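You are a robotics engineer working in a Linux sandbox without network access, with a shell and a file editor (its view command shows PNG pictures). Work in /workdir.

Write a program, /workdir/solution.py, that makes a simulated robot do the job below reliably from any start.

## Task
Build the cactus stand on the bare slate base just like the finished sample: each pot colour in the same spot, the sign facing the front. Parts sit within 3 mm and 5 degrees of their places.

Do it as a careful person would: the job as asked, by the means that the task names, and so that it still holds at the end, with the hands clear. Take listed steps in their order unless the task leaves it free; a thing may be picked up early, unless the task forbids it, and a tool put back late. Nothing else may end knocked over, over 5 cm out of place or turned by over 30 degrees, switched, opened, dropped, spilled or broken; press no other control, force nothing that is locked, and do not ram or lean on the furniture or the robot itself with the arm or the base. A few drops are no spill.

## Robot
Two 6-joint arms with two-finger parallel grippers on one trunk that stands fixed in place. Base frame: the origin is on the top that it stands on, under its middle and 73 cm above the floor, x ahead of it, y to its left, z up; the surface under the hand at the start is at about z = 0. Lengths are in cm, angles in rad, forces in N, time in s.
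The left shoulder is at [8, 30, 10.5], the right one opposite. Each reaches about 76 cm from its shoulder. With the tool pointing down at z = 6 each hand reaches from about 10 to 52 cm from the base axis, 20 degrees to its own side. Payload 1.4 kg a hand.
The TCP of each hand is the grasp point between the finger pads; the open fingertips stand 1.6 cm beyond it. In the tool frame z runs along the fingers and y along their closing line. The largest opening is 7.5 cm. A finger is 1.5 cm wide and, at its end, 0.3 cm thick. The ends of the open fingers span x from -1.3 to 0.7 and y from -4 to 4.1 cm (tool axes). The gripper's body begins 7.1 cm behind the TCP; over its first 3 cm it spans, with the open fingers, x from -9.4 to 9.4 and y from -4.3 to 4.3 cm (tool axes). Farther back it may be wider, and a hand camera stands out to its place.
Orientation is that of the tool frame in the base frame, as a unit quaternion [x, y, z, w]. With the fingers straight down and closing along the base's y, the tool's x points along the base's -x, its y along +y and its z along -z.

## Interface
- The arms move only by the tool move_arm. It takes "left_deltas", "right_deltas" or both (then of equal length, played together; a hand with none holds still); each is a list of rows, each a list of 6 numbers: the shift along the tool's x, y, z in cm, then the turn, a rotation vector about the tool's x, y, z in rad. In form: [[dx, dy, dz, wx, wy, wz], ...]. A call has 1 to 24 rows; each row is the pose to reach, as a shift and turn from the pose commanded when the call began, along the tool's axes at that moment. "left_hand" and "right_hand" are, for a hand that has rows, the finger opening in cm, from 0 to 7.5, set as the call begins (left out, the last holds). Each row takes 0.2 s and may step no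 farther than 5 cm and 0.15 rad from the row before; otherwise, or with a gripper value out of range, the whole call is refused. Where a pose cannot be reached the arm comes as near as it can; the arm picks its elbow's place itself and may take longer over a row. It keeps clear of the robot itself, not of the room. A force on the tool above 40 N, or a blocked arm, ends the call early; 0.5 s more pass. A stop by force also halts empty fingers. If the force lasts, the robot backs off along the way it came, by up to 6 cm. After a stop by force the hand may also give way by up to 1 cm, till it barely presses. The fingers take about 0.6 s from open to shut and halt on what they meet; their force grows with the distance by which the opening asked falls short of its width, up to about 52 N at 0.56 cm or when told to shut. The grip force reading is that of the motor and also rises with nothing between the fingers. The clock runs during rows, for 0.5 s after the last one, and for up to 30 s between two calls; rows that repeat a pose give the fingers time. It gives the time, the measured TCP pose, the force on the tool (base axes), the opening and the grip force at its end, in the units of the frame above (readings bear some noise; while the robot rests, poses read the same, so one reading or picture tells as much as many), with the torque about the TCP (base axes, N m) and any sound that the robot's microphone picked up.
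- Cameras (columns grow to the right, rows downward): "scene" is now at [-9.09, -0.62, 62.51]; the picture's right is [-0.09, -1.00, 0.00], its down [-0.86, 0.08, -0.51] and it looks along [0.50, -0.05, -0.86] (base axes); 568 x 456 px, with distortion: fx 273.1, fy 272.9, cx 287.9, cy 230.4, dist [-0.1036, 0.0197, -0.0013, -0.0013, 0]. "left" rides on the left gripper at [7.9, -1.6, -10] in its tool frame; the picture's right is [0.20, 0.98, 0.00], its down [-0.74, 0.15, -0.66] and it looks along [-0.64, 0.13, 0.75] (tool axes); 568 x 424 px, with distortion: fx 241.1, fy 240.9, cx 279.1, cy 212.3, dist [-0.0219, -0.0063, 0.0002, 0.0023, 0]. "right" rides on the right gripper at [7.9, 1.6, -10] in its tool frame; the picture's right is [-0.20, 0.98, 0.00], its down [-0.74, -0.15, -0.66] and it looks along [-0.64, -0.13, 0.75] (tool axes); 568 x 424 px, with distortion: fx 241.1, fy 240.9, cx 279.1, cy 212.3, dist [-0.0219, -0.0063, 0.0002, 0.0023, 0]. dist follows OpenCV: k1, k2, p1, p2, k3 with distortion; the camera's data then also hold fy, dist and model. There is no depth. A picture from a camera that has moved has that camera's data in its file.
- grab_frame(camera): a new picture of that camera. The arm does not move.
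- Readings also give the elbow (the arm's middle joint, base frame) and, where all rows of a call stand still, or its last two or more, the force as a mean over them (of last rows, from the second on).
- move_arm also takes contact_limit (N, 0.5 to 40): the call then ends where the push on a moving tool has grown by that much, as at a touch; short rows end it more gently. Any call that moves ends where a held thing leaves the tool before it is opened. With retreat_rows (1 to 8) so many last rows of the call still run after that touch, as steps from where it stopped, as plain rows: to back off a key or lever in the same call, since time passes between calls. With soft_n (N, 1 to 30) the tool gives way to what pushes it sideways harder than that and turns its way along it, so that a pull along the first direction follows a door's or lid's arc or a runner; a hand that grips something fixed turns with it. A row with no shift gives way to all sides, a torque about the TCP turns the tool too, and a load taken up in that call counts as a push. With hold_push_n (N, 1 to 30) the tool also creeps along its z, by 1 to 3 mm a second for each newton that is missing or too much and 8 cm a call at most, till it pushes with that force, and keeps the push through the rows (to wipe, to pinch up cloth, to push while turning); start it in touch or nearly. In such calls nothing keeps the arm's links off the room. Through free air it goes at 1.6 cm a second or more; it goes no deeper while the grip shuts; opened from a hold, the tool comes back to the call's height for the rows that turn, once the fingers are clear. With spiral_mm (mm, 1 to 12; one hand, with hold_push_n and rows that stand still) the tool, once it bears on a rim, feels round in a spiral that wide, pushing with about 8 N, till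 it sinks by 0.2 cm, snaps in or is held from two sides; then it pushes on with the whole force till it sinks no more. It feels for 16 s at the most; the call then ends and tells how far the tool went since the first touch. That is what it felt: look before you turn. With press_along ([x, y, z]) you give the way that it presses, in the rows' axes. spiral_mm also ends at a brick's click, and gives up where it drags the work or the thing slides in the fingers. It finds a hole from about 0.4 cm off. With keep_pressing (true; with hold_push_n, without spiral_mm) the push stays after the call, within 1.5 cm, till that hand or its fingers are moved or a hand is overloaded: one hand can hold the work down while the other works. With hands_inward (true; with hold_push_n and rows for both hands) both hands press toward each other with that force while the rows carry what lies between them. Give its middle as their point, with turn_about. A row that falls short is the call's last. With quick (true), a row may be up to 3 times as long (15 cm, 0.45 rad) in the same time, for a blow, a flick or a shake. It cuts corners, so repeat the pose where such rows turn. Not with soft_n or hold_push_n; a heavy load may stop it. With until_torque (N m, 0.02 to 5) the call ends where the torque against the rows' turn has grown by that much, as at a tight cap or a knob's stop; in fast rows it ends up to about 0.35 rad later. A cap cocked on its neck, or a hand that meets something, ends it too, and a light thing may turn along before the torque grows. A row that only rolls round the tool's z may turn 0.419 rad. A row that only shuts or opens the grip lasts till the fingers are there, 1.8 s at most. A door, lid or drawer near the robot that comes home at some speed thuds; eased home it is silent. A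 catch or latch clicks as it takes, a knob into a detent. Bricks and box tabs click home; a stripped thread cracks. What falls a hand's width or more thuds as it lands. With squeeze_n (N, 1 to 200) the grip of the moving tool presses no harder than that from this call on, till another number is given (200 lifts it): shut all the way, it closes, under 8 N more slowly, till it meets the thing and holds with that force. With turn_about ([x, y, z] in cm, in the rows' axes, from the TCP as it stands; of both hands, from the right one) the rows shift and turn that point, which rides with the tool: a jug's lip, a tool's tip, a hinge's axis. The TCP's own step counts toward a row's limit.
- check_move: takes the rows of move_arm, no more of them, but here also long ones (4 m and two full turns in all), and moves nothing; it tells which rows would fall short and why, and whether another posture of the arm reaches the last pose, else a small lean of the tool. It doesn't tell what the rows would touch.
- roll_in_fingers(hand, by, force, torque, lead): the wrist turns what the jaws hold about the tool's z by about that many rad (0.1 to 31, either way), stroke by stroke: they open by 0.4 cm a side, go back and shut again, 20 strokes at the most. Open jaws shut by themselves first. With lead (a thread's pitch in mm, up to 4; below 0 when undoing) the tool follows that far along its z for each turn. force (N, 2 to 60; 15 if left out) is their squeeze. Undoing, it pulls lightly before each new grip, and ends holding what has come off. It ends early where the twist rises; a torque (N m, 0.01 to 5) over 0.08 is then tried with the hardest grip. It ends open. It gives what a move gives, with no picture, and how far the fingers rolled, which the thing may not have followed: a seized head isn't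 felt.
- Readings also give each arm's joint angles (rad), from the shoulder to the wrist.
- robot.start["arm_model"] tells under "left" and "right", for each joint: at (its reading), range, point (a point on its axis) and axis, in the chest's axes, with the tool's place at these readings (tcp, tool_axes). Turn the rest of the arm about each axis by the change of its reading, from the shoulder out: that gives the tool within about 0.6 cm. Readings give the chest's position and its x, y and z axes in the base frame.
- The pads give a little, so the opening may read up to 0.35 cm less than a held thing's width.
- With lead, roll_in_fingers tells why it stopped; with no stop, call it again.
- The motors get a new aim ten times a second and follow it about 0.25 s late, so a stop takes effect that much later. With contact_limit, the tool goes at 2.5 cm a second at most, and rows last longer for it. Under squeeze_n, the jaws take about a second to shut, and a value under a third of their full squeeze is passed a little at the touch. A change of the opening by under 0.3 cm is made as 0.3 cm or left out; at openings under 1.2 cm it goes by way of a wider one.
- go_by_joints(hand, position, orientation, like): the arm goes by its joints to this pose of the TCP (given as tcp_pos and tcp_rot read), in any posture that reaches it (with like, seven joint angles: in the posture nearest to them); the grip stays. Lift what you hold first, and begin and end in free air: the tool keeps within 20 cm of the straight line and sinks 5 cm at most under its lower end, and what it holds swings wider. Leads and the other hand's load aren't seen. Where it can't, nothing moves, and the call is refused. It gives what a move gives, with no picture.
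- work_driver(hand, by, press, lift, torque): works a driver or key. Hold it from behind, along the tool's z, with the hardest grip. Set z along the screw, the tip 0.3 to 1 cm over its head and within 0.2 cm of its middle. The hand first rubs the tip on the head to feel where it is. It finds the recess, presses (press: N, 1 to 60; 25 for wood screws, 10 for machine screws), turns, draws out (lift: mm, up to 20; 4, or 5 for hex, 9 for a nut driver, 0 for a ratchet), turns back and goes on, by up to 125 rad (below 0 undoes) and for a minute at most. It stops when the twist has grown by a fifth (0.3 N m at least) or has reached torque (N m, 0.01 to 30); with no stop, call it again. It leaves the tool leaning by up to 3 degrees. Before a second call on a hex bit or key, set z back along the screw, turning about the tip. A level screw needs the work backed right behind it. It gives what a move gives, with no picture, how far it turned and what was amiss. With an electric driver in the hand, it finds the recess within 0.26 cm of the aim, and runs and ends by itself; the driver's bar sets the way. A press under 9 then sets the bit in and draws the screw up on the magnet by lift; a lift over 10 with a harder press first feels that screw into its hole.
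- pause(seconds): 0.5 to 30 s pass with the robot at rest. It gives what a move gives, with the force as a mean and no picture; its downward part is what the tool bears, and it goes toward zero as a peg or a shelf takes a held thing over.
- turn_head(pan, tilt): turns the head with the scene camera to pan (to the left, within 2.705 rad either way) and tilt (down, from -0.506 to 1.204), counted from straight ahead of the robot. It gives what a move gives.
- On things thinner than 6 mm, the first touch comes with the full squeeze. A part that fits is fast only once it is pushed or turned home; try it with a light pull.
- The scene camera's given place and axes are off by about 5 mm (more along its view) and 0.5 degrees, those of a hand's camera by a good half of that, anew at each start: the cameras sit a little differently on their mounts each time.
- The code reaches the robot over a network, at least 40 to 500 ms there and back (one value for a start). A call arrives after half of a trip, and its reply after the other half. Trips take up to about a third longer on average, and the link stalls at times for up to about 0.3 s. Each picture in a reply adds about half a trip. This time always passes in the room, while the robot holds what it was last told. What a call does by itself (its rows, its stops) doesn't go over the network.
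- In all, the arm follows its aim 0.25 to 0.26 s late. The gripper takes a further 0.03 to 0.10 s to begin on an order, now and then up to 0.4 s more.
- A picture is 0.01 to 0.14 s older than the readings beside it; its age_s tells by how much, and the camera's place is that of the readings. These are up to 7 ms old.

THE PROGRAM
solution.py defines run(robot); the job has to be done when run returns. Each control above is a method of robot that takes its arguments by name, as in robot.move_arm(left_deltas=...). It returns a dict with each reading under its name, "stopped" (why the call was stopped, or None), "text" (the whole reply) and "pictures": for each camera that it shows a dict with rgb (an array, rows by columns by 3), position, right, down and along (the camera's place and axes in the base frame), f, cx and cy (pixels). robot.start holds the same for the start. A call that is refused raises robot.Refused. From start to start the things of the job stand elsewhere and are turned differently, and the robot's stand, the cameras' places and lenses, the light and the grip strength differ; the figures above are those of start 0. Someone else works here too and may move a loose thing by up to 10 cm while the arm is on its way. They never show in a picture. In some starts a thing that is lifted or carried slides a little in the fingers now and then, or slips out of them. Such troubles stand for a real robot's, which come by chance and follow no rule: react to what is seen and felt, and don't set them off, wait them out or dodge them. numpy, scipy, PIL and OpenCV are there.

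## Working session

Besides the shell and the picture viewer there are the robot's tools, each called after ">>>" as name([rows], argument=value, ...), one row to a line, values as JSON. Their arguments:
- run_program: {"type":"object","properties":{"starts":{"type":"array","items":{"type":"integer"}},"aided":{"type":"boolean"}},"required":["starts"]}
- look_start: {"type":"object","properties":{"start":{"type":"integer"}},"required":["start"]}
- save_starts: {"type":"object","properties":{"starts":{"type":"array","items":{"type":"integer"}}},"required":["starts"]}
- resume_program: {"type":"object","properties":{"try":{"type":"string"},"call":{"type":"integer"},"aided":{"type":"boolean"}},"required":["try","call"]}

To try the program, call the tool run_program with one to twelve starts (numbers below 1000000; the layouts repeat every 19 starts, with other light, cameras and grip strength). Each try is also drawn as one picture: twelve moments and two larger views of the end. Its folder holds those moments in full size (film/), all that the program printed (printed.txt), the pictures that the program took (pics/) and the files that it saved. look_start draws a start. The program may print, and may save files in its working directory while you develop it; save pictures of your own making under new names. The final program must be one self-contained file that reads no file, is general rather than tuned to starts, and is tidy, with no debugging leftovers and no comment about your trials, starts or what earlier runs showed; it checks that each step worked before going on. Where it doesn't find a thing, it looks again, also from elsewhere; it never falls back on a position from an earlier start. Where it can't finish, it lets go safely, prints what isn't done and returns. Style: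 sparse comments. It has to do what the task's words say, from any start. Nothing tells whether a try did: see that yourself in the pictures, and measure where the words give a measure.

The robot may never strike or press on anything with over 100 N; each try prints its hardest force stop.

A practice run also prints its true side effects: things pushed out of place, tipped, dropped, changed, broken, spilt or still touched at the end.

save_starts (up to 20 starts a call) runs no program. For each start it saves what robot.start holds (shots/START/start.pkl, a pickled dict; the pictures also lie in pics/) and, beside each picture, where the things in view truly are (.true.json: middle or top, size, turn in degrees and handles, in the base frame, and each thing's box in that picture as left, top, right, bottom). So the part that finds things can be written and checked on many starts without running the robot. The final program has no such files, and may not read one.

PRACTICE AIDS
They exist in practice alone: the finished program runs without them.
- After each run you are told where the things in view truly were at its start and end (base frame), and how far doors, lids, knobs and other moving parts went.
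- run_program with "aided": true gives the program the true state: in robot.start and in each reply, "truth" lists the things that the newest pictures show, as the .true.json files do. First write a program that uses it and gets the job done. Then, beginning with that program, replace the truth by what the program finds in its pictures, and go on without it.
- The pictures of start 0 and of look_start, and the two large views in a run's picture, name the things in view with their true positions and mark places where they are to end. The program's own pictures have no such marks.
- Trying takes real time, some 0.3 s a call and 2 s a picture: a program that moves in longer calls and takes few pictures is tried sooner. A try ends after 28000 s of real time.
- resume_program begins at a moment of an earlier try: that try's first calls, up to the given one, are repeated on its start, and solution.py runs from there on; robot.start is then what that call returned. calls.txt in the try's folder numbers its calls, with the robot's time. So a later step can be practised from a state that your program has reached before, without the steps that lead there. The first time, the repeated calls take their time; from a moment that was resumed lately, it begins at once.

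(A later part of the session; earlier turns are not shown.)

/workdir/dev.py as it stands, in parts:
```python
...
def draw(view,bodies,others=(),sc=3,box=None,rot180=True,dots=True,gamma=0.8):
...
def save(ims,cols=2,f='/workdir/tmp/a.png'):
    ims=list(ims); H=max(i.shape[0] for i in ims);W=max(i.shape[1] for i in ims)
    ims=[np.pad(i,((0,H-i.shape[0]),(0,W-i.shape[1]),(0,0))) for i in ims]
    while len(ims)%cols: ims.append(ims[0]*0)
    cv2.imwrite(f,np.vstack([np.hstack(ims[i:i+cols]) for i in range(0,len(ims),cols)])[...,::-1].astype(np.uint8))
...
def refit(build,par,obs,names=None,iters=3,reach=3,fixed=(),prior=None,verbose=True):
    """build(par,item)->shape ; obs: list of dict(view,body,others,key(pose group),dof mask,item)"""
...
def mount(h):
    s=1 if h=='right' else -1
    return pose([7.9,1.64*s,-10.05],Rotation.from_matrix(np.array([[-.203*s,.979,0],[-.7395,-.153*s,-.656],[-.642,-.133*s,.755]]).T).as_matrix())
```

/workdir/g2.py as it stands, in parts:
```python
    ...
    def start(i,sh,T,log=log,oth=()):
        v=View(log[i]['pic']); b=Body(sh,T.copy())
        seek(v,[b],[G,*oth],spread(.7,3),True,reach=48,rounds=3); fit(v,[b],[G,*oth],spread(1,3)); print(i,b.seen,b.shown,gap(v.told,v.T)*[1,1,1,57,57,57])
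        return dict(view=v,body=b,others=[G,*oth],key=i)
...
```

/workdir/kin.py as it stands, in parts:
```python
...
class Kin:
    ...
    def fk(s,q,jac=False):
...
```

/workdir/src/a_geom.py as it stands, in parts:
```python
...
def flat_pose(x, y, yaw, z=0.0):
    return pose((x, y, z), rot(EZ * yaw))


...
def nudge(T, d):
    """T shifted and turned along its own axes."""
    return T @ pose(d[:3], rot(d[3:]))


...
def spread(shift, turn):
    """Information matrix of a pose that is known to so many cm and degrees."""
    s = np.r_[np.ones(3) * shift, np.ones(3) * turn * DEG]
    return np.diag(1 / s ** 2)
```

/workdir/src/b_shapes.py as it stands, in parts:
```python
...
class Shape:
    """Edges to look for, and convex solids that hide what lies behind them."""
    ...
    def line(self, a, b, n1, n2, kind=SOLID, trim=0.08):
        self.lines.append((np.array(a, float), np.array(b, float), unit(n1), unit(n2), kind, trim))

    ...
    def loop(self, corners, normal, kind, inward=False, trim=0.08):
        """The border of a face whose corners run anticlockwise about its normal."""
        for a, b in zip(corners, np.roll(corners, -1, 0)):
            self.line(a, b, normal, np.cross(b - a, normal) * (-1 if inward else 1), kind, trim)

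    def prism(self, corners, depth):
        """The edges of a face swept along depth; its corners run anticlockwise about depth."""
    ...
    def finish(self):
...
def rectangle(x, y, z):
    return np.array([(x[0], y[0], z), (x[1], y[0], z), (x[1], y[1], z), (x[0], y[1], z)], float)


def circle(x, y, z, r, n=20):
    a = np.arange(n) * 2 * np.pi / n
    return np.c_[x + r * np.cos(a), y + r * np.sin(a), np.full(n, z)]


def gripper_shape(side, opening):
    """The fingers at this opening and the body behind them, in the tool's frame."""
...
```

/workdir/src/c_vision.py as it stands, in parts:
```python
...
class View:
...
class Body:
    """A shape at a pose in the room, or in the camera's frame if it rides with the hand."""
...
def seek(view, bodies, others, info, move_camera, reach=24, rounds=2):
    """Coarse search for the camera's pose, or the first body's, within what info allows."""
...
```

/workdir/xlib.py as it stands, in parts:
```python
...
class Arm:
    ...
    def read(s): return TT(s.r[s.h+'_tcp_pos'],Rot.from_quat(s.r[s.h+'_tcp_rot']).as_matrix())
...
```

```bash
cd /workdir; head -c 1500 runs/009_start5/calls.txt; echo; tail -n 5 runs/009_start5/calls.txt | cut -c1-400; cat > t1.py <<'E'
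import pickle,numpy as np
from kin import *
np.set_printoptions(precision=3,suppress=True,linewidth=200)
rec,st=pickle.load(open('runs/009_start5/log.pkl','rb'))
for h in ('right','left'):
    K=Kin(st,h)
    rr=[x for x in rec if x[0]==h]
    for i,(hh,tag,q,r) in enumerate(rr):
        if i%6==0 or (i>105 and i<118):
            qq=np.array(r[h+'_joint angles'])[[0,1,3,4,5,6]]
            print(h,i,tag,(q-qq)*1000,K.fk(q)[:3,3]-r[h+'_tcp_pos'],r['t'])
E
python t1.py; python -c "
import pickle
s=pickle.load(open('/workdir/shots/0/start.pkl','rb'));print(s.keys());print(s['text'][:3000])"
```

```text
1 1.3 s go_by_joints
2 2.3 s move_arm
3 3.0 s move_arm
4 3.8 s move_arm
5 4.5 s move_arm
6 5.3 s move_arm
7 6.1 s move_arm
8 7.0 s move_arm
9 7.9 s move_arm
10 8.7 s move_arm
11 9.5 s move_arm
12 10.4 s move_arm
13 11.2 s move_arm
14 12.0 s move_arm
15 12.7 s move_arm
16 13.5 s move_arm
17 14.2 s move_arm
18 15.0 s move_arm
19 15.8 s move_arm
20 16.5 s move_arm
21 17.4 s move_arm
22 18.1 s move_arm
23 18.9 s move_arm
24 19.8 s move_arm
25 20.5 s move_arm
26 21.3 s move_arm
27 22.0 s move_arm
28 23.0 s move_arm
29 23.8 s move_arm
30 24.5 s move_arm
31 25.3 s move_arm
32 26.0 s move_arm
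33 26.8 s move_arm
34 27.6 s move_arm
35 28.3 s move_arm
36 29.1 s move_arm
37 29.8 s move_arm
38 30.6 s move_arm
39 31.4 s move_arm
40 32.3 s move_arm
41 33.1 s move_arm
42 33.8 s move_arm
43 34.6 s move_arm
44 35.4 s move_arm
45 36.1 s move_arm
46 36.9 s move_arm
47 37.6 s move_arm
48 38.4 s move_arm
49 39.2 s move_arm
50 39.9 s move_arm
51 40.7 s move_arm
52 41.4 s move_arm
53 42.2 s move_arm
54 43.0 s move_arm
55 43.8 s move_arm
56 44.6 s move_arm
57 45.3 s move_arm
58 46.1 s move_arm
59 46.9 s move_arm
60 47.6 s move_arm
61 48.4 s move_arm
62 49.1 s move_arm
63 50.0 s move_arm
64 50.8 s move_arm
65 51.5 s move_arm
66 52.3 s move_arm
67 53.1 s move_arm
68 53.8 s move_arm
69 54.6 s move_arm
70 55.3 s move_arm
71 56.3 s move_arm
72 57.3 s move_arm
73 58.0 s move_arm
74 58.8 s move_arm
75 59.5 s move_arm
76 60.3 s move_arm
77 61.0 s move_arm
78 61.8 s move_arm
79 62.6 s move_arm
80 63.3 s move_
314 254.1 s move_arm
315 254.8 s move_arm
316 255.6 s move_arm
317 256.8 s move_arm
318 260.3 s move_arm
right 0 s [  0.121 -19.664  10.661  -7.722  14.486  13.204] [ 0.09 -0.13  0.32] 3.0
right 6 r [ 8.315 21.819  2.334 -6.119 18.659 -9.951] [ 0.099 -0.03  -0.704] 7.9
right 12 r [-10.607  16.136  20.484 -16.153 -14.815 -11.695] [-0.104 -0.206 -1.049] 12.7
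right 18 r [ -3.101 -19.517 -10.257  10.053   9.864  -4.289] [ 0.275 -0.116  0.844] 17.4
right 24 r [ -8.173 -18.313 -21.712 -15.703   6.833 -13.654] [0.973 0.353 1.256] 22.0
right 30 r [  1.711 -11.977 -21.227  13.576  12.521  -8.041] [0.314 0.054 0.892] 26.8
right 36 r [  7.85   13.114 -11.045  10.599  15.561 -16.445] [ 0.06  -0.067 -0.174] 31.4
right 42 r [ -5.509  20.798 -14.566   8.203  15.161 -10.371] [ 0.454 -0.266 -0.238] 36.1
right 48 r [  6.996 -21.253 -10.838  11.725 -12.808   9.658] [-0.212  0.449  0.955] 40.7
right 54 r [  7.141 -22.801  18.931 -14.264  15.969  11.299] [-0.063 -0.035  0.267] 45.3
right 60 r [-10.581 -23.219 -17.523  12.17   14.152  -9.362] [ 0.586 -0.273  1.141] 50.0
right 66 r [  8.431  15.777 -16.443  11.899  15.658  -7.854] [ 0.074  0.094 -0.105] 54.6
right 72 r [ -6.435  16.728 -16.724  10.617 -12.756   8.297] [ 0.142  0.192 -0.095] 59.5
right 78 r [  3.061  11.005 -13.364 -13.937  15.053  -9.793] [0.648 0.324 0.062] 64.3
right 84 r [ 11.164 -21.493  14.31    9.84   12.794  -6.452] [-0.504 -0.353  0.235] 69.0
right 90 r [ -7.719 -22.187  21.692 -10.462 -10.703   9.816] [-0.16  -0.228  0.106] 73.7
right 96 r [  6.104   8.601 -13.366 -11.887 -12.13   -6.136] [0.194 0.709 0.077] 78.3
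right 102 r [ -6.61  -15.935   7.685   6.993  14.855  13.482] [ 0.088 -0.54   0.257] 82.9
right 106 r [ -4.628 -20.013 -17.302 -10.356 -10.64   -5.642] [0.546 0.578 1.059] 86.0
right 107 r [ -5.675  13.534 -13.502 -12.805  12.565 -12.943] [ 0.778  0.126 -0.034] 86.7
right 108 r [  4.835 -14.155  11.233 -13.636  -8.767  -5.64 ] [-0.184  0.205  0.095] 87.5
right 109 r [  6.983 -19.188 -15.533  -4.772 -14.204   8.069] [0.12  0.817 1.008] 88.3
right 110 r [  6.854 -19.713 -17.056 -11.894   9.021 -10.869] [0.544 0.612 1.098] 89.0
right 111 p20 [  2.121  18.16   46.307 -61.195   9.486  -5.796] [ 0.02 -0.11 -1.64] 90.7
right 112 p20 [  2.121  21.238  51.218 -67.186   9.486  -5.796] [-0.01 -0.13 -1.87] 91.5
right 113 p20 [  2.121  24.413  50.042 -69.186   9.486  -5.796] [ 0.05 -0.15 -1.87] 92.3
right 114 p20 [  2.121  26.683  51.778 -66.192   9.486  -5.797] [-0.04 -0.21 -2.03] 93.0
right 115 p20 [  0.121  30.049  54.427 -69.208   9.486  -5.797] [-0.08 -0.28 -2.18] 93.8
right 116 p20 [  0.121  33.511  55.992 -74.235   9.485  -5.797] [-0.06 -0.26 -2.29] 94.6
right 117 p20 [  0.121  37.068  57.469 -77.271   9.485  -5.797] [-0.06 -0.26 -2.42] 95.3
right 120 p20 [  0.121  41.316  53.373 -78.423   9.485  -5.797] [-0.   -0.23 -2.43] 97.6
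right 126 p0 [  -6.139   43.482   95.318 -133.181  -14.224   -6.014] [ 0.15  0.14 -3.76] 104.7
right 132 p0 [  -6.139   52.04   100.007 -132.428  -12.224   -6.014] [-0.16 -0.08 -4.15] 109.2
right 138 p35 [   0.09    40.962  163.181 -220.725   10.975    6.127] [ 0.08 -0.11 -4.75] 116.9
right 144 p35 [   0.09    66.946  151.066 -222.594   10.975    4.127] [ 0.09 -0.13 -5.11] 121.5
left 0 s [ -2.197 -16.992  12.955 -10.814  11.609   7.66 ] [0.13 0.19 0.2 ] 132.0
left 6 r [  7.637 -19.889  15.103 -12.564 -10.601  -9.125] [-0.335 -0.191  0.243] 136.7
left 12 r [  4.765  17.548 -11.455  17.511  14.852   8.919] [-0.008  0.159 -0.227] 141.6
left 18 r [ -7.771 -17.88   17.867  14.293 -11.149  10.762] [-0.557  0.557 -0.011] 146.2
left 24 r [  9.51  -22.134 -21.723  14.138  -9.717  -7.701] [-0.07  -0.503  1.227] 150.9
left 30 r [ -6.41  -21.001  -9.615 -12.622   9.724  12.05 ] [ 0.722 -0.149  0.956] 155.5
left 36 r [  0.911 -13.852 -15.555  10.998 -11.061 -16.966] [-0.018 -0.248  0.802] 160.2
left 42 r [ -4.171  17.577 -20.807  12.714  14.671   8.195] [ 0.448  0.036 -0.006] 164.8
left 48 r [  4.304 -17.062 -16.369  -7.402 -13.406   5.046] [ 0.278 -0.779  0.992] 169.5
left 54 r [  7.379 -18.951 -12.856  12.759  -7.721  -6.655] [-0.164 -0.316  0.863] 174.2
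left 60 r [  5.536 -19.282 -15.804  12.303  11.355 -11.036] [ 0.126 -0.022  0.992] 178.9
left 66 r [  6.709 -18.535 -17.061  14.828  14.864  -9.136] [ 0.161 -0.024  1.015] 183.7
left 72 r [  6.933 -16.654 -11.959   9.657 -13.149 -14.831] [-0.188 -0.332  0.82 ] 188.4
left 78 r [  4.568  14.618 -20.01    8.488  12.764  -8.878] [ 0.29  -0.134  0.122] 193.3
left 84 r [ -4.541 -19.54   14.509  16.291  10.481  15.094] [-0.366  0.74   0.11 ] 198.1
left 90 r [  6.439  14.931 -16.419   9.668  17.359  19.055] [ 0.173 -0.159 -0.018] 202.8
left 96 r [  7.039  16.555 -12.46  -10.051 -16.976   5.205] [ 0.037 -0.791 -0.169] 207.3
left 102 r [  5.955 -20.859  10.828  12.08   -5.156  -2.761] [-0.61   0.204  0.276] 212.0
left 106 r [-3.618 15.419  7.414 -7.465 13.23   9.097] [ 0.213  0.283 -0.639] 215.2
left 107 r [  3.165  16.538 -23.604  14.833   6.711   8.875] [ 0.175 -0.191  0.068] 216.0
left 108 r [ -4.667 -19.029 -19.579   9.953  10.513 -12.026] [0.531 0.089 1.093] 216.8
left 109 r [  6.324  20.273 -21.427  12.296  14.854  -5.185] [ 0.197 -0.119 -0.071] 217.5
left 110 r [ -4.096 -18.23  -14.733 -12.689  11.097  -5.294] [ 0.77  -0.216  1.066] 218.5
left 111 p20 [  4.561  25.187  41.503 -54.304  12.73   11.84 ] [ 0.06 -0.1  -2.11] 221.2
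left 112 p20 [  4.56   26.476  49.387 -63.482  12.73   11.839] [ 0.06 -0.1  -2.36] 222.0
left 113 p20 [  4.56   26.86   57.125 -71.609  12.73   11.838] [ 0.05 -0.12 -2.57] 222.7
left 114 p20 [  4.56   24.335  64.724 -78.687  10.73    9.838] [ 0.05  -0.089 -2.64 ] 223.5
left 115 p20 [  4.561  25.963  70.063 -75.626  10.731   9.843] [-0.04  0.16 -2.86] 224.2
left 116 p20 [  2.561  27.627  68.37  -75.597  10.731   7.843] [-0.06  0.16 -2.93] 225.0
left 117 p20 [  2.561  29.378  60.543 -73.522  10.731   7.843] [ 0.03  0.03 -2.76] 225.8
left 120 p20 [  2.561  32.152  67.278 -76.03   10.731   7.843] [-0.04  0.16 -2.97] 228.1
left 126 p0 [  -2.661    1.101  164.815 -152.557  -14.229   -9.741] [-0.01 -0.14 -4.15] 235.2
left 132 p0 [  -4.661    7.105  156.466 -146.211  -14.229   -9.741] [-0.08  0.09 -4.2 ] 239.7
left 138 p35 [  -1.699    1.781   79.154 -108.505   14.365    0.151] [ 0.39 -0.07 -1.9 ] 247.2
left 144 p35 [  -1.7     19.007   72.986 -107.57    14.364    0.148] [ 0.35  0.01 -2.4 ] 251.8
dict_keys(['stopped', 'text', 't', 'left_tcp_pos', 'left_tcp_rot', 'left_contact_force', 'left_wrist_torque', 'left_gripper_width', 'left_gripper_force', 'left_joint angles', 'left_elbow', 'right_tcp_pos', 'right_tcp_rot', 'right_contact_force', 'right_wrist_torque', 'right_gripper_width', 'right_gripper_force', 'right_joint angles', 'right_elbow', 'chest position', 'chest axes', 'head pan, tilt', 'pictures', 'arm_model'])
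t: 0.0
left_tcp_pos: [39.76, 29.43, 11.78]
left_tcp_rot: [-0.002, 1.0, -0.005, -0.006]
left_contact_force: [-0.4, 0.0, -0.5]
left_wrist_torque: [-0.02, -0.02, 0.01]
left_gripper_width: 7.5
left_gripper_force: 0.0
left_joint angles: [0.01, 0.44, 0.0, 1.318, 1.396, 1.56, 0.012]
left_elbow: [19.2, 29.9, 34.41]
right_tcp_pos: [39.84, -29.44, 12.18]
right_tcp_rot: [0.003, 1.0, 0.005, -0.01]
right_contact_force: [-0.1, -0.4, -0.2]
right_wrist_torque: [0.01, -0.02, -0.01]
right_gripper_width: 7.5
right_gripper_force: 0.1
right_joint angles: [0.009, 0.452, 0.0, 1.286, 1.422, 1.56, 0.014]
right_elbow: [19.5, -29.92, 34.3]
chest position: [-0.01, 0.02, 10.49]
chest axes: [[1.0, 0.0, 0.0], [0.0, 1.0, 0.0], [0.0, 0.0, 1.0]]
head pan, tilt: [-0.089, 1.04]
```

```bash
cd /workdir; cat > t1.py <<'E'
import pickle,numpy as np,cv2
from kin import *
np.set_printoptions(precision=3,suppress=True,linewidth=200)
rec,st=pickle.load(open('runs/009_start5/log.pkl','rb'))
im=np.full((700,1200,3),255,np.uint8)
for h,col in (('right',(0,0,255)),('left',(255,0,0))):
    rr=[x for x in rec if x[0]==h and x[1] in 'sr']
    Q=np.array([np.array(x[3][h+'_joint angles'])[[0,1,3,4,5,6]] for x in rr]); C=np.array([x[2] for x in rr])
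    off=(C[1:]-Q[:-1])*1000; mv=(Q[1:]-Q[:-1])*1000; prev=(C[:-1]-Q[:-1])*1000
    for j in range(6):
        ox,oy=(j%3)*400+200,(j//3)*350+175
        for k in range(-30,31,10):
            cv2.line(im,(ox+k*5,oy-160),(ox+k*5,oy+160),(220,220,220) if k else (0,0,0)); 
        for k in range(-20,21,5): cv2.line(im,(ox-190,oy+k*8),(ox+190,oy+k*8),(220,220,220) if k else (0,0,0))
        for a,b,p in zip(off[:,j],mv[:,j],prev[:,j]): cv2.circle(im,(int(ox+a*5),int(oy-b*8)),3,col,-1 if a*p>0 else 1)
cv2.imwrite('tmp/a.png',im)
E
python t1.py
```

```text
(no output)
```

View /workdir/tmp/a.png

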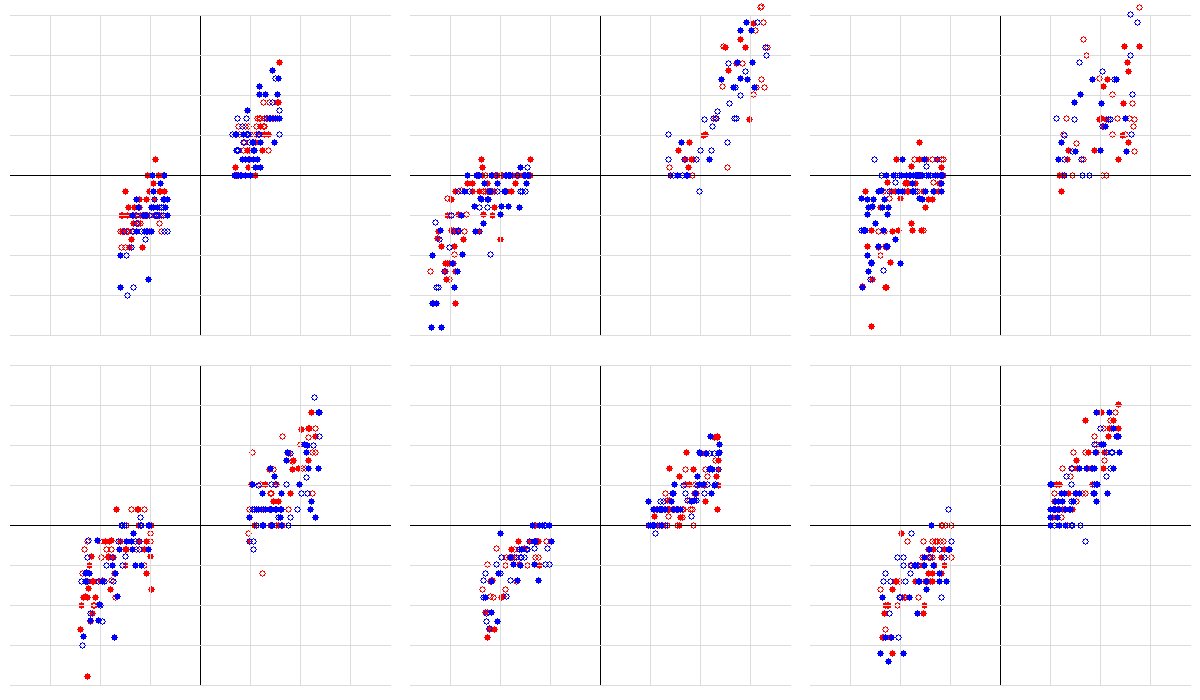

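```bash
cd /workdir; cat g2.py; python -c "
import json
d=json.load(open('shots/0/pics/000_scene.true.json'))
print(type(d)); 
for t in (d if isinstance(d,list) else d.get('things',d)): print(t)
" | cut -c1-330
```

```text
from dev import *
WOOD=(178,152,104)
def base(p,item=None,fin=True):
    S=Shape((135,142,152),0.25); S.prism(rectangle((-6.3,6.3),(-7.5,7.5),0),1.6*EZ); S.box((-6.3,6.3),(-7.5,7.5),(0,1.6))
    S.lines=[l for l in S.lines if max(l[0][2],l[1][2])>1]
    for s in (1,-1): S.loop(rectangle((p['sx0'],p['sx1']),(s*p['sy']-p['sw'],s*p['sy']+p['sw']),1.6),EZ,DARK,True)
    S.loop(rectangle((p['lx0'],p['lx1']),(-p['lw'],p['lw']),1.6),EZ,WARM,True)
    return S.finish() if fin else S
def board(p,item=None,fin=True):
    S=Shape((92,150,122),0.2); S.prism(rectangle((-p['w'],p['w']),(-6.8,6.8),p['zg']),(0.8-p['zg'])*EZ); S.box((-1.5,1.5),(-6.8,6.8),(0,.8))
    for s in (1,-1):
        S.loop(rectangle((-p['sl'],p['sl']),(s*p['sy']-p['sw'],s*p['sy']+p['sw']),.8),EZ,DARK,True)
        c=circle(0,s*p['hy'],.8,p['hr'],24)
        for a,b in zip(c,np.roll(c,-1,0)):
            S.line(a,b,EZ,-np.cross(b-a,EZ),SOLID,0)
    return S.finish() if fin else S
def panel(p,item=None,fin=True):
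    S=Shape(WOOD,0.2); e=[-5.5,p['e1'],p['e2'],p['e3']]; o=[(-5.5,0)]
    for k in range(3):
        h=p['h%d'%k]; t=p['t%d'%k]; w=p['tw']; u=h+p['th']; c=p['c']
        o+=[(e[k],h),(t-w,h),(t-w,u-c),(t-w+c,u),(t+w-c,u),(t+w,u-c),(t+w,h),(e[k+1],h)]
        S.box((e[k],5.5),(-.2,.2),(0,h)); S.box((t-w,t+w),(-.2,.2),(h,u-c))
    H=p['H'];f=p['f'];w=p['fw'];d=H-p['fd']
    o+=[(e[3],H),(f-w,H),(f-w,d),(f+w,d),(f+w,H),(5.5,H),(5.5,0)]
    S.box((e[3],5.5),(-.2,.2),(0,d))
    S.prism([(x,-.2,z) for x,z in o],0.4*EY)
    return S.finish() if fin else S
if __name__=='__main__':
    log=pickle.load(open('runs/004_start0/log.pkl','rb')); log2,_=pickle.load(open('runs/007_start0/log.pkl','rb'))
    G=Body(gripper_shape(1,7.5),nudge(inv(mount('right')),[.09,.19,-.06,0,0,0]),spread(.3,.05),rides=True); fit(View(log2[0]['pic']),[G]); G.info=None
    def start(i,sh,T,log=log,oth=()):
        v=View(log[i]['pic']); b=Body(sh,T.copy())
        seek(v,[b],[G,*oth],spread(.7,3),True,reach=48,rounds=3); fit(v,[b],[G,*oth],spread(1,3)); print(i,b.seen,b.shown,gap(v.told,v.T)*[1,1,1,57,57,57])
        return dict(view=v,body=b,others=[G,*oth],key=i)
    pb=dict(sx0=-3.1,sx1=4,sy=5.8,sw=.23,lx0=-6.1,lx1=-5.2,lw=3.45)
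    ob=[start(i,base(pb),flat_pose(25.5,-10.6,2*DEG)) for i in (3,4,5,6)]+[start(0,base(pb),flat_pose(25.5,-10.6,2*DEG),log2)]
    refit(base,pb,ob)
    pd=dict(w=1.5,zg=.4,sl=.65,sy=5.8,sw=.25,hy=2.2,hr=.9)
    od=[start(i,board(pd),flat_pose(26.4,5.5,31*DEG)) for i in (7,8,9)]
    refit(board,pd,od,fixed=('w',))
    pp=dict(e1=-2.35,e2=.85,e3=4,h0=2.1,h1=4.5,h2=6.9,t0=-3.95,t1=-.75,t2=2.4,tw=.58,th=.8,c=.1,H=12.7,f=4.75,fw=.24,fd=1.)
    op=[start(i,panel(pp),flat_pose(44.8,4.5,0,1.4)) for i in (10,11,12,13)]
    refit(panel,pp,op)
    save([draw(o['view'],[o['body']],[G],box='auto',sc=s) for o,s in [(ob[0],2.5),(od[1],2.8),(op[1],3.5),(op[3],3.5)]])
<class 'dict'>
{'name': 'bare slate base', 'centre': [25.5, -10.6, 0.8], 'size': [15.0, 12.6, 1.6], 'yaw': -88.0, 'tilt': 0, 'foot_top_z': [0.0, 1.6], 'box': [283, 209, 348, 259]}
{'name': 'stepped side panel', 'centre': [44.8, 9.5, 7.2], 'size': [0.4, 11.0, 13.8], 'yaw': -90.0, 'tilt': 0, 'foot_top_z': [0.4, 14.1], 'box': [230, 134, 239, 196]}
{'name': 'stepped side panel', 'centre': [44.8, 4.5, 7.2], 'size': [0.4, 11.0, 13.8], 'yaw': -90.0, 'tilt': 0, 'foot_top_z': [0.4, 14.1], 'box': [249, 133, 256, 195]}
{'name': 'plant shelf board', 'centre': [8.3, -7.2, 0.4], 'size': [13.6, 3.0, 0.8], 'yaw': 98.0, 'tilt': 0, 'foot_top_z': [0.0, 0.8], 'box': [280, 285, 340, 310]}
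{'name': 'plant shelf board', 'centre': [26.4, 5.5, 0.4], 'size': [13.6, 3.0, 0.8], 'yaw': -59.0, 'tilt': 0, 'foot_top_z': [0.0, 0.8], 'box': [228, 218, 278, 254]}
{'name': 'plant shelf board', 'centre': [34.9, 7.5, 0.4], 'size': [13.6, 3.0, 0.8], 'yaw': -84.0, 'tilt': 0, 'foot_top_z': [0.0, 0.8], 'box': [221, 200, 271, 218]}
{'name': 'red-potted cactus', 'centre': [19.4, -23.7, 1.5], 'size': [2.0, 2.0, 3.0], 'yaw': -116.0, 'tilt': 0, 'foot_top_z': [0.0, 3.1], 'box': [364, 243, 373, 253]}
{'name': 'pink-potted cactus', 'centre': [15.0, -17.7, 2.3], 'size': [2.0, 2.0, 4.6], 'yaw': -87.0, 'tilt': 0, 'foot_top_z': [0.0, 4.6], 'box': [345, 260, 354, 271]}
{'name': 'yellow-potted cactus', 'centre': [28.0, -26.0, 1.7], 'size': [2.0, 2.0, 3.4], 'yaw': -133.0, 'tilt': 0, 'foot_top_z': [0.0, 3.5], 'box': [365, 215, 373, 224]}
{'name': 'blue-potted cactus', 'centre': [30.2, -30.9, 1.5], 'size': [2.0, 2.0, 3.0], 'yaw': -61.0, 'tilt': 0, 'foot_top_z': [0.0, 3.1], 'box': [380, 207, 388, 216]}
{'name': 'black-potted cactus', 'centre': [37.3, -18.5, 2.3], 'size': [2.0, 2.0, 4.6], 'yaw': -165.0, 'tilt': 0, 'foot_top_z': [0.0, 4.6], 'box': [333, 186, 339, 199]}
{'name': 'white-potted cactus', 'centre': [35.6, -27.3, 2.0], 'size': [2.0, 2.0, 3.9], 'yaw': -75.0, 'tilt': 0, 'foot_top_z': [0.0, 3.9], 'box': [363, 191, 371, 202]}
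{'name': 'little shop sign', 'centre': [41.5, -7.5, 1.7], 'size': [13.6, 0.4, 2.8], 'yaw': -90.0, 'tilt': 0, 'foot_top_z': [0.3, 3.1], 'box': [273, 179, 320, 188]}
{'name': 'white eaves frame', 'centre': [42.3, 25.5, 0.4], 'size': [12.4, 12.4, 0.8], 'yaw': -90.0, 'tilt': 0, 'foot_top_z': [0.0, 0.8], 'box': [160, 176, 207, 214]}
{'name': 'gold finial', 'centre': [41.6, 35.5, 1.3], 'size': [1.2, 1.2, 2.5], 'yaw': 90.0, 'tilt': 0, 'foot_top_z': [0.0, 2.5], 'box': [147, 195, 154, 201]}
{'name': 'glazed roof', 'centre': [27.3, 26.0, 3.2], 'size': [9.9, 9.9, 6.4], 'yaw': -90.0, 'tilt': 0, 'foot_top_z': [0.0, 6.4], 'box': [156, 220, 197, 256]}
```

```bash
cd /workdir; cat > t2.py <<'E'
exec(open('dev.py').read())
L=pickle.load(open('runs/004_start0/log.pkl','rb'))
ims=[]
for i in (0,1,11,13,15,16,18,19,20):
    ims.append(L[i]['pic']['rgb'][::-1,::-1,:3])
save(ims,3)
E
python t2.py
```

```text
(no output)
```

View /workdir/tmp/a.png

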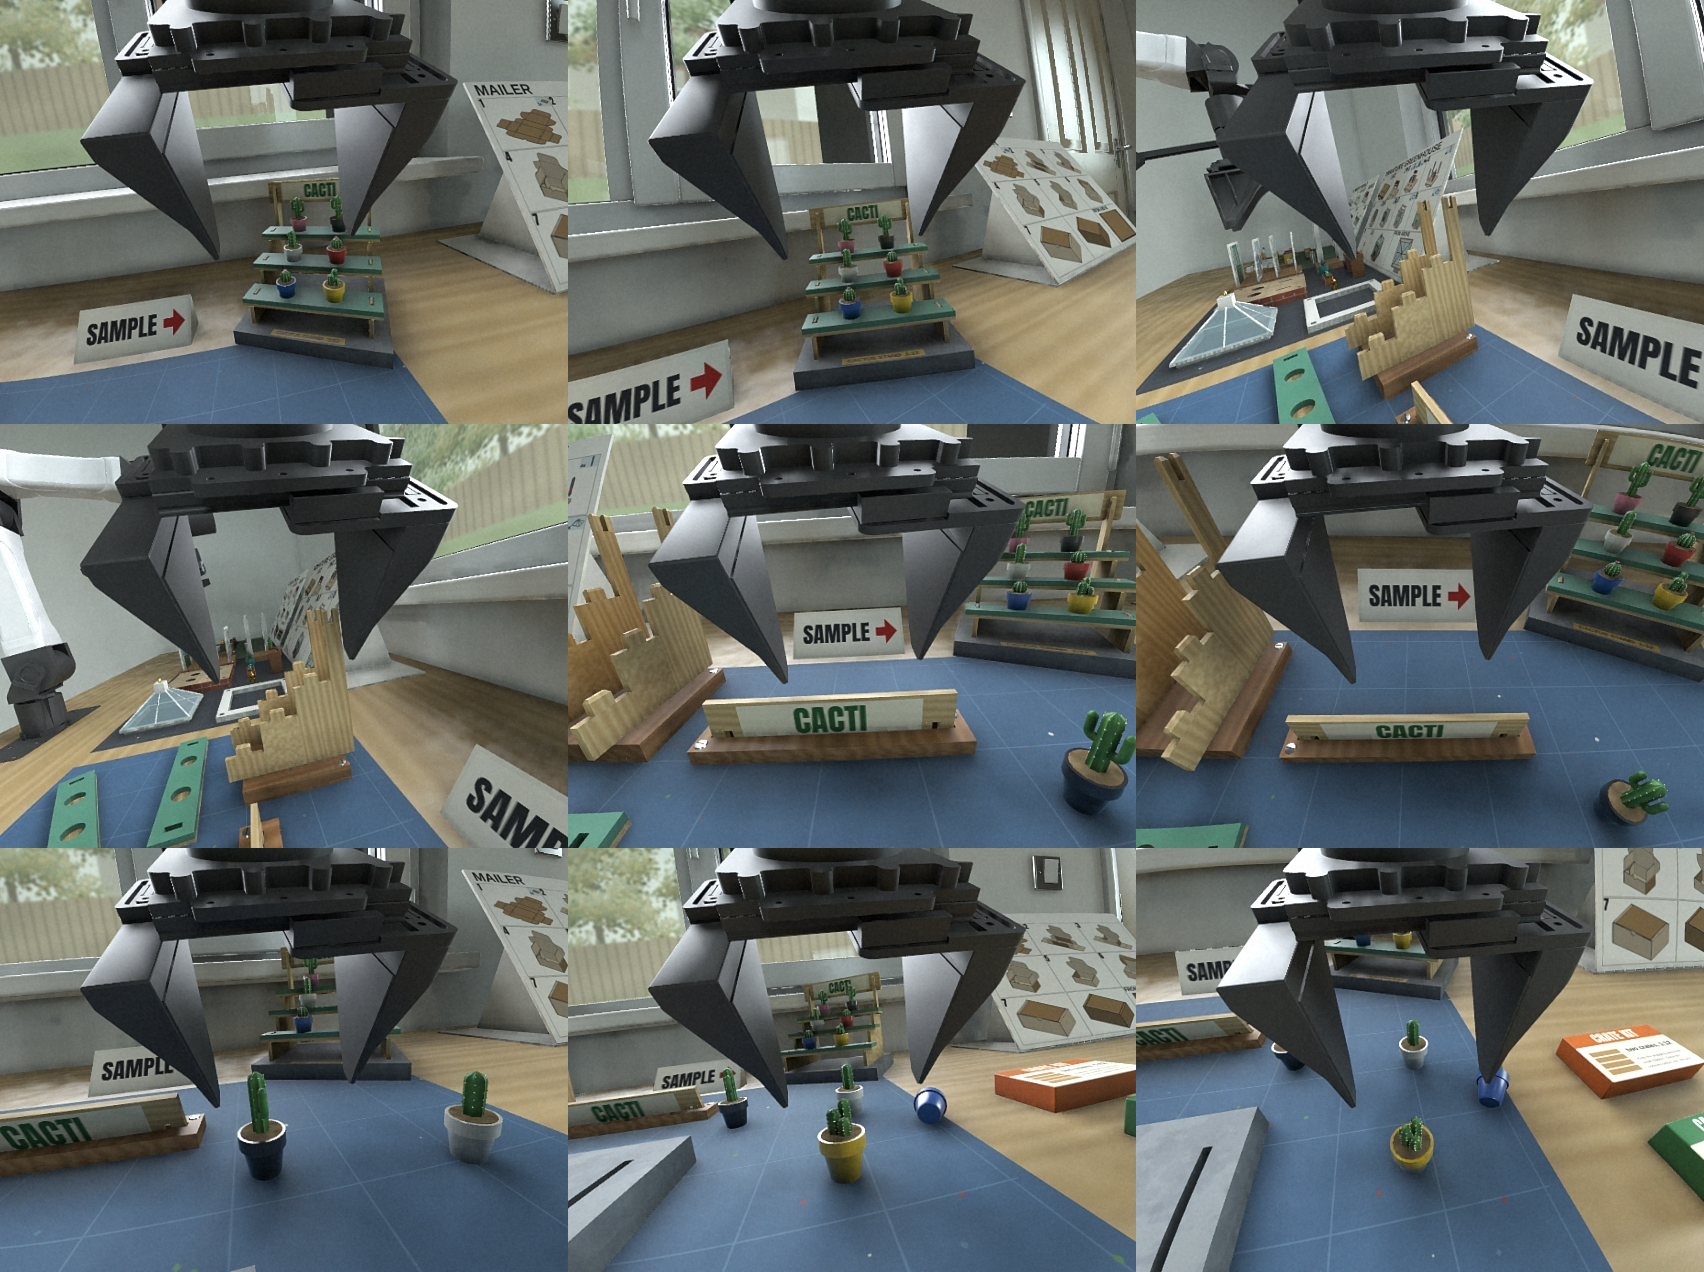

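```bash
cd /workdir; cat > t2.py <<'E'
exec(open('dev.py').read())
L=pickle.load(open('runs/004_start0/log.pkl','rb'))
def c(i,x0,y0,x1,y1,s): return cv2.resize((255*(L[i]['pic']['rgb'][::-1,::-1,:3][y0:y1,x0:x1]/255)**.7).astype(np.uint8),None,fx=s,fy=s,interpolation=cv2.INTER_CUBIC)
save([c(15,110,255,420,345,2.6),c(1,215,190,415,395,3),c(18,220,210,310,340,4.5),c(16,395,20,568,260,2.6)],2)
E
python t2.py
```

```text
(no output)
```

View /workdir/tmp/a.png

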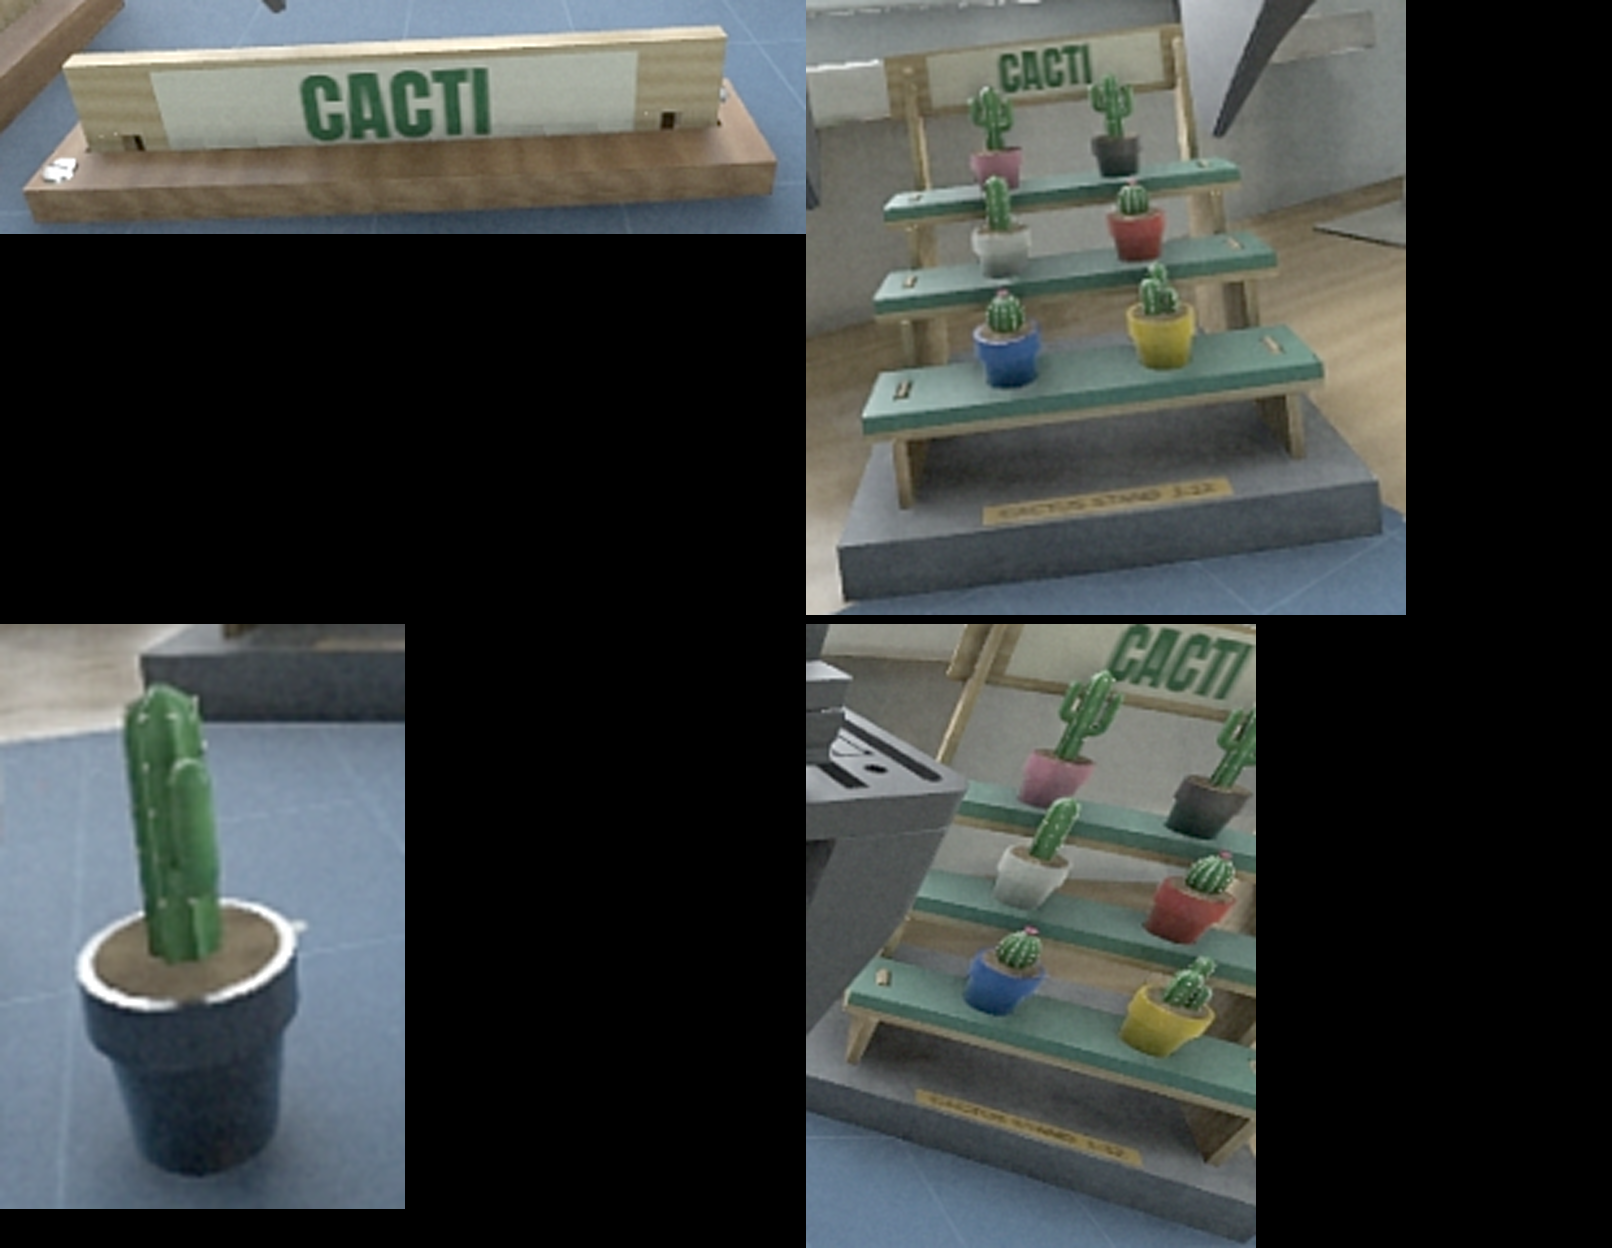

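```bash
cd /workdir; cat c3.py; python -c "
import pickle,numpy as np
np.set_printoptions(precision=3,suppress=True,linewidth=200)
for k in (0,5):
  s=pickle.load(open('/workdir/shots/%d/start.pkl'%k,'rb'));m=s['arm_model']['right']
  for a in m: print(a,np.array(m[a]).tolist())
"
```

```text
from dev import *
from kin import Kin
out=pickle.load(open('tmp/cal.pkl','rb'))
def chain(K,q):
    T=np.eye(4);A=[];P=[]
    for i in range(6):
        A.append(T[:3,:3]@K.ax[i]); P.append(apply(T,K.pt[i])); R=rot(K.ax[i]*(q[i]-K.q0[i])); T=T@pose(K.pt[i]-R@K.pt[i],R)
    return T@K.T0,np.array(A),np.array(P)
sets=[]
for (s,h),(D,GT,st) in out.items():
    K=Kin(st,h); D=[d for d in D if d['ok']>.75]
    for d in D:
        d['tool']=d['told']@inv(mount(h)); F,A,P=chain(K,d['q'])
        pts=np.array([P[2],P[3],apply(F,[0,0,-10])]); own=[1,2,5]
        d['g']=np.array([[(np.cross(p-P[i],-EZ)@A[i])/30*(i<=o) for p,o in zip(pts,own)] for i in range(6)])
        d['dir']=np.sign(K.ik(d['cmd'],d['q'])[0]-d['q']); d['soft']=np.tanh((K.ik(d['cmd'],d['q'])[0]-d['q'])/0.005)
    sets.append((K,D,GT))
def model(x,y,K,D,GT):
    R=[]
    for d in D:
        g=d['g']@np.array([x[0],x[1],1.0])
        dq=y[:6]+(x[2:8]+y[15:21]*np.array([0,1,1,1,1,0]))*g+x[8:14]*d['soft']
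        T=flat_pose(*y[12:15],x[20])@K.fk(d['q']+dq)@inv(K.fk(d['q']))@d['tool']
        R.append(gap(nudge(T,y[6:12]+x[14:20]),d['T']@GT))
    return np.array(R)
sig=np.r_[[.05]*6,[.05]*3,[.005]*3,.05,.05,.005,[FL:=float(sys.argv[1])]*6]
def res(z):
    x=z[:21]; o=[(x-np.r_[.5,.5,[0]*19])/np.r_[1,1,[.1]*12,[.5]*3,[.01]*3,.01]]
    for k,S in enumerate(sets):
        y=z[21+21*k:42+21*k]; o+=[(model(x,y,*S)/[.05,.05,.03,.002,.002,.002]).ravel(),y/sig]
    return np.concatenate(o)
from scipy.sparse import lil_matrix
z=np.r_[.5,.5,np.zeros(19+21*6)]; n=len(res(z)); sp=lil_matrix((n,len(z))); sp[:,:21]=1; r0=21
for k,S in enumerate(sets):
    m=len(S[1])*6+21; sp[r0:r0+m,21+21*k:42+21*k]=1; r0+=m
from scipy.optimize._numdiff import approx_derivative,group_columns
gr=group_columns(sp)
for it in range(5):
    J=approx_derivative(res,z,method='2-point',abs_step=1e-6,sparsity=(sp,gr)).toarray(); z=z-np.linalg.lstsq(J,res(z),rcond=None)[0]
x=z[:21]; print('mass',x[:2],'flex',x[2:8]*57.3,'play',x[8:14]*57.3,'tool',x[14:20],x[20])
for k,S in enumerate(sets):
    y=z[21+21*k:42+21*k]; print(np.sqrt((model(x,y,*S)**2).mean(0))*[1,1,1,57,57,57],'off',(y[:6]*57.3).round(1),'flex',(y[16:20]*57.3).round(2),y[6:9],y[12:15])
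at [0.00925, 0.45187, 0.0, 1.28561, 1.42227, 1.56067, 0.01431]
range [[-2.58309, 3.01942], [-1.53589, 2.05949], [0.0, 0.0], [0.03491, 3.05433], [-1.53589, 1.53589], [0.03491, 3.10669], [-2.05949, 2.05949]]
point [[6.0, -30.0, -4.09], [8.0, -29.98, 0.0], [8.0, -29.98, 0.0], [19.53, -29.87, 23.75], [44.68, -29.64, 25.6], [48.5, -29.61, 18.13], [44.48, -29.61, 14.68]]
axis [[0.0, 0.0, 1.0], [-0.0092, 1.0, 0.0], [0.0, 0.0, 0.0], [-0.0092, 1.0, 0.0], [-0.0092, 1.0, 0.0], [-0.9998, -0.0092, 0.0182], [-0.0183, 0.01, -0.9998]]
slides [False, False, False, False, False, False, False]
tcp [39.84, -29.46, 1.66]
tool_axes [[-0.9998, 0.0052, 0.0184], [0.0053, 0.9999, 0.0099], [-0.0183, 0.01, -0.9998]]
at [0.00942, 0.45204, 0.0, 1.28526, 1.42367, 1.55788, 0.01222]
range [[-2.58309, 3.01942], [-1.53589, 2.05949], [0.0, 0.0], [0.03491, 3.05433], [-1.53589, 1.53589], [0.03491, 3.10669], [-2.05949, 2.05949]]
point [[6.0, -30.0, -4.09], [8.0, -29.98, 0.0], [8.0, -29.98, 0.0], [19.53, -29.87, 23.75], [44.69, -29.63, 25.61], [48.49, -29.6, 18.13], [44.48, -29.59, 14.68]]
axis [[0.0, 0.0, 1.0], [-0.0095, 1.0, 0.0], [0.0, 0.0, 0.0], [-0.0095, 1.0, 0.0], [-0.0095, 1.0, 0.0], [-0.9998, -0.0095, 0.0194], [-0.0195, 0.0127, -0.9997]]
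slides [False, False, False, False, False, False, False]
tcp [39.82, -29.41, 1.67]
tool_axes [[-0.9998, 0.0027, 0.0195], [0.0029, 0.9999, 0.0127], [-0.0195, 0.0127, -0.9997]]
```

```bash
cd /workdir; cat > g3.py <<'E'
from dev import *
log=pickle.load(open('runs/004_start0/log.pkl','rb')); log2,_=pickle.load(open('runs/007_start0/log.pkl','rb'))
print({k:v for k,v in log[0]['pic'].items() if k!='rgb'})
G=Body(gripper_shape(1,7.5),nudge(inv(mount('right')),[.09,.19,-.06,0,0,0]),spread(.3,.05),rides=True); fit(View(log2[0]['pic']),[G]); G.info=None
def start(i,sh,T,log=log,oth=()):
    v=View(log[i]['pic']); b=Body(sh,T.copy())
    seek(v,[b],[G,*oth],spread(.7,3),True,reach=48,rounds=3); fit(v,[b],[G,*oth],spread(1,3)); print(i,b.seen,b.shown,gap(v.told,v.T)*[1,1,1,57,57,57])
    return dict(view=v,body=b,others=[G,*oth],key=i)
def sign(p,item=None,fin=True):
    S=Shape(WOOD,0.2); w=p['nw'];d=p['nd'];L=p['L']
    o=[(-L,0),(-5.8-w,0),(-5.8-w,d),(-5.8+w,d),(-5.8+w,0),(5.8-w,0),(5.8-w,d),(5.8+w,d),(5.8+w,0),(L,0),(L,2.8),(-L,2.8)]
    S.prism([(-.2,y,z) for y,z in o],0.4*EX); S.box((-.2,.2),(-6.8,6.8),(d,2.8))
    S.loop(np.array([(-.2,p['lw'],p['l0']),(-.2,-p['lw'],p['l0']),(-.2,-p['lw'],p['l1']),(-.2,p['lw'],p['l1'])]),-EX,PLAIN)
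    t=p['ht']
    S.box((-p['hw'],p['hw']),(-p['hl'],p['hl']),(-.3,t))
    S.loop(rectangle((-p['hw'],p['hw']),(-p['hl'],p['hl']),t),EZ,PLAIN); S.line((-p['hw'],p['hl'],-.3),(-p['hw'],-p['hl'],-.3),-EX,-EZ,PLAIN)
    return S.finish() if fin else S
ps=dict(nw=.22,nd=1.3,L=6.8,lw=5,l0=.2,l1=2.6,ht=.8,hw=1.2,hl=7.4)
ob=[start(i,sign(ps),flat_pose(41.5,-7.5,0,.3)) for i in (15,16,17)]
refit(sign,ps,ob,fixed=('L','l0'),reach=5);refit(sign,ps,ob,fixed=('L','l0'),reach=2)
save([draw(o['view'],[o['body']],[G],box='auto',sc=3.5) for o in ob],1)
E
python g3.py
```

```text
{'position': array([ 30.59, -21.67,  18.43]), 'right': array([0.15 , 0.981, 0.124]), 'down': array([ 0.171, -0.149,  0.974]), 'along': array([ 0.974, -0.125, -0.19 ]), 'f': 241.1, 'cx': 279.1, 'cy': 212.3, 'fy': 240.9, 'dist': array([-0.022, -0.006,  0.   ,  0.002,  0.   ]), 'model': 'radial', 'age_s': 0.027}
15 265 402 [ 0.257 -0.539 -3.573 -3.229  0.567 -2.235]
16 280 394 [-1.05   0.068  0.323  0.588  0.176 -1.372]
17 282 401 [ 0.119  2.845  1.389 11.032 -2.621 -9.986]
n 1128 mad 0.12 nw=0.325(0.131) nd=1.285(0.167) lw=4.795(0.013) l1=2.795(0.006) ht=1.112(0.017) hw=1.597(0.014) hl=7.164(0.013)
n 1054 mad 0.099 nw=0.318(0.124) nd=1.285(0.167) lw=4.788(0.013) l1=2.797(0.006) ht=1.141(0.019) hw=1.628(0.014) hl=7.164(0.014)
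```

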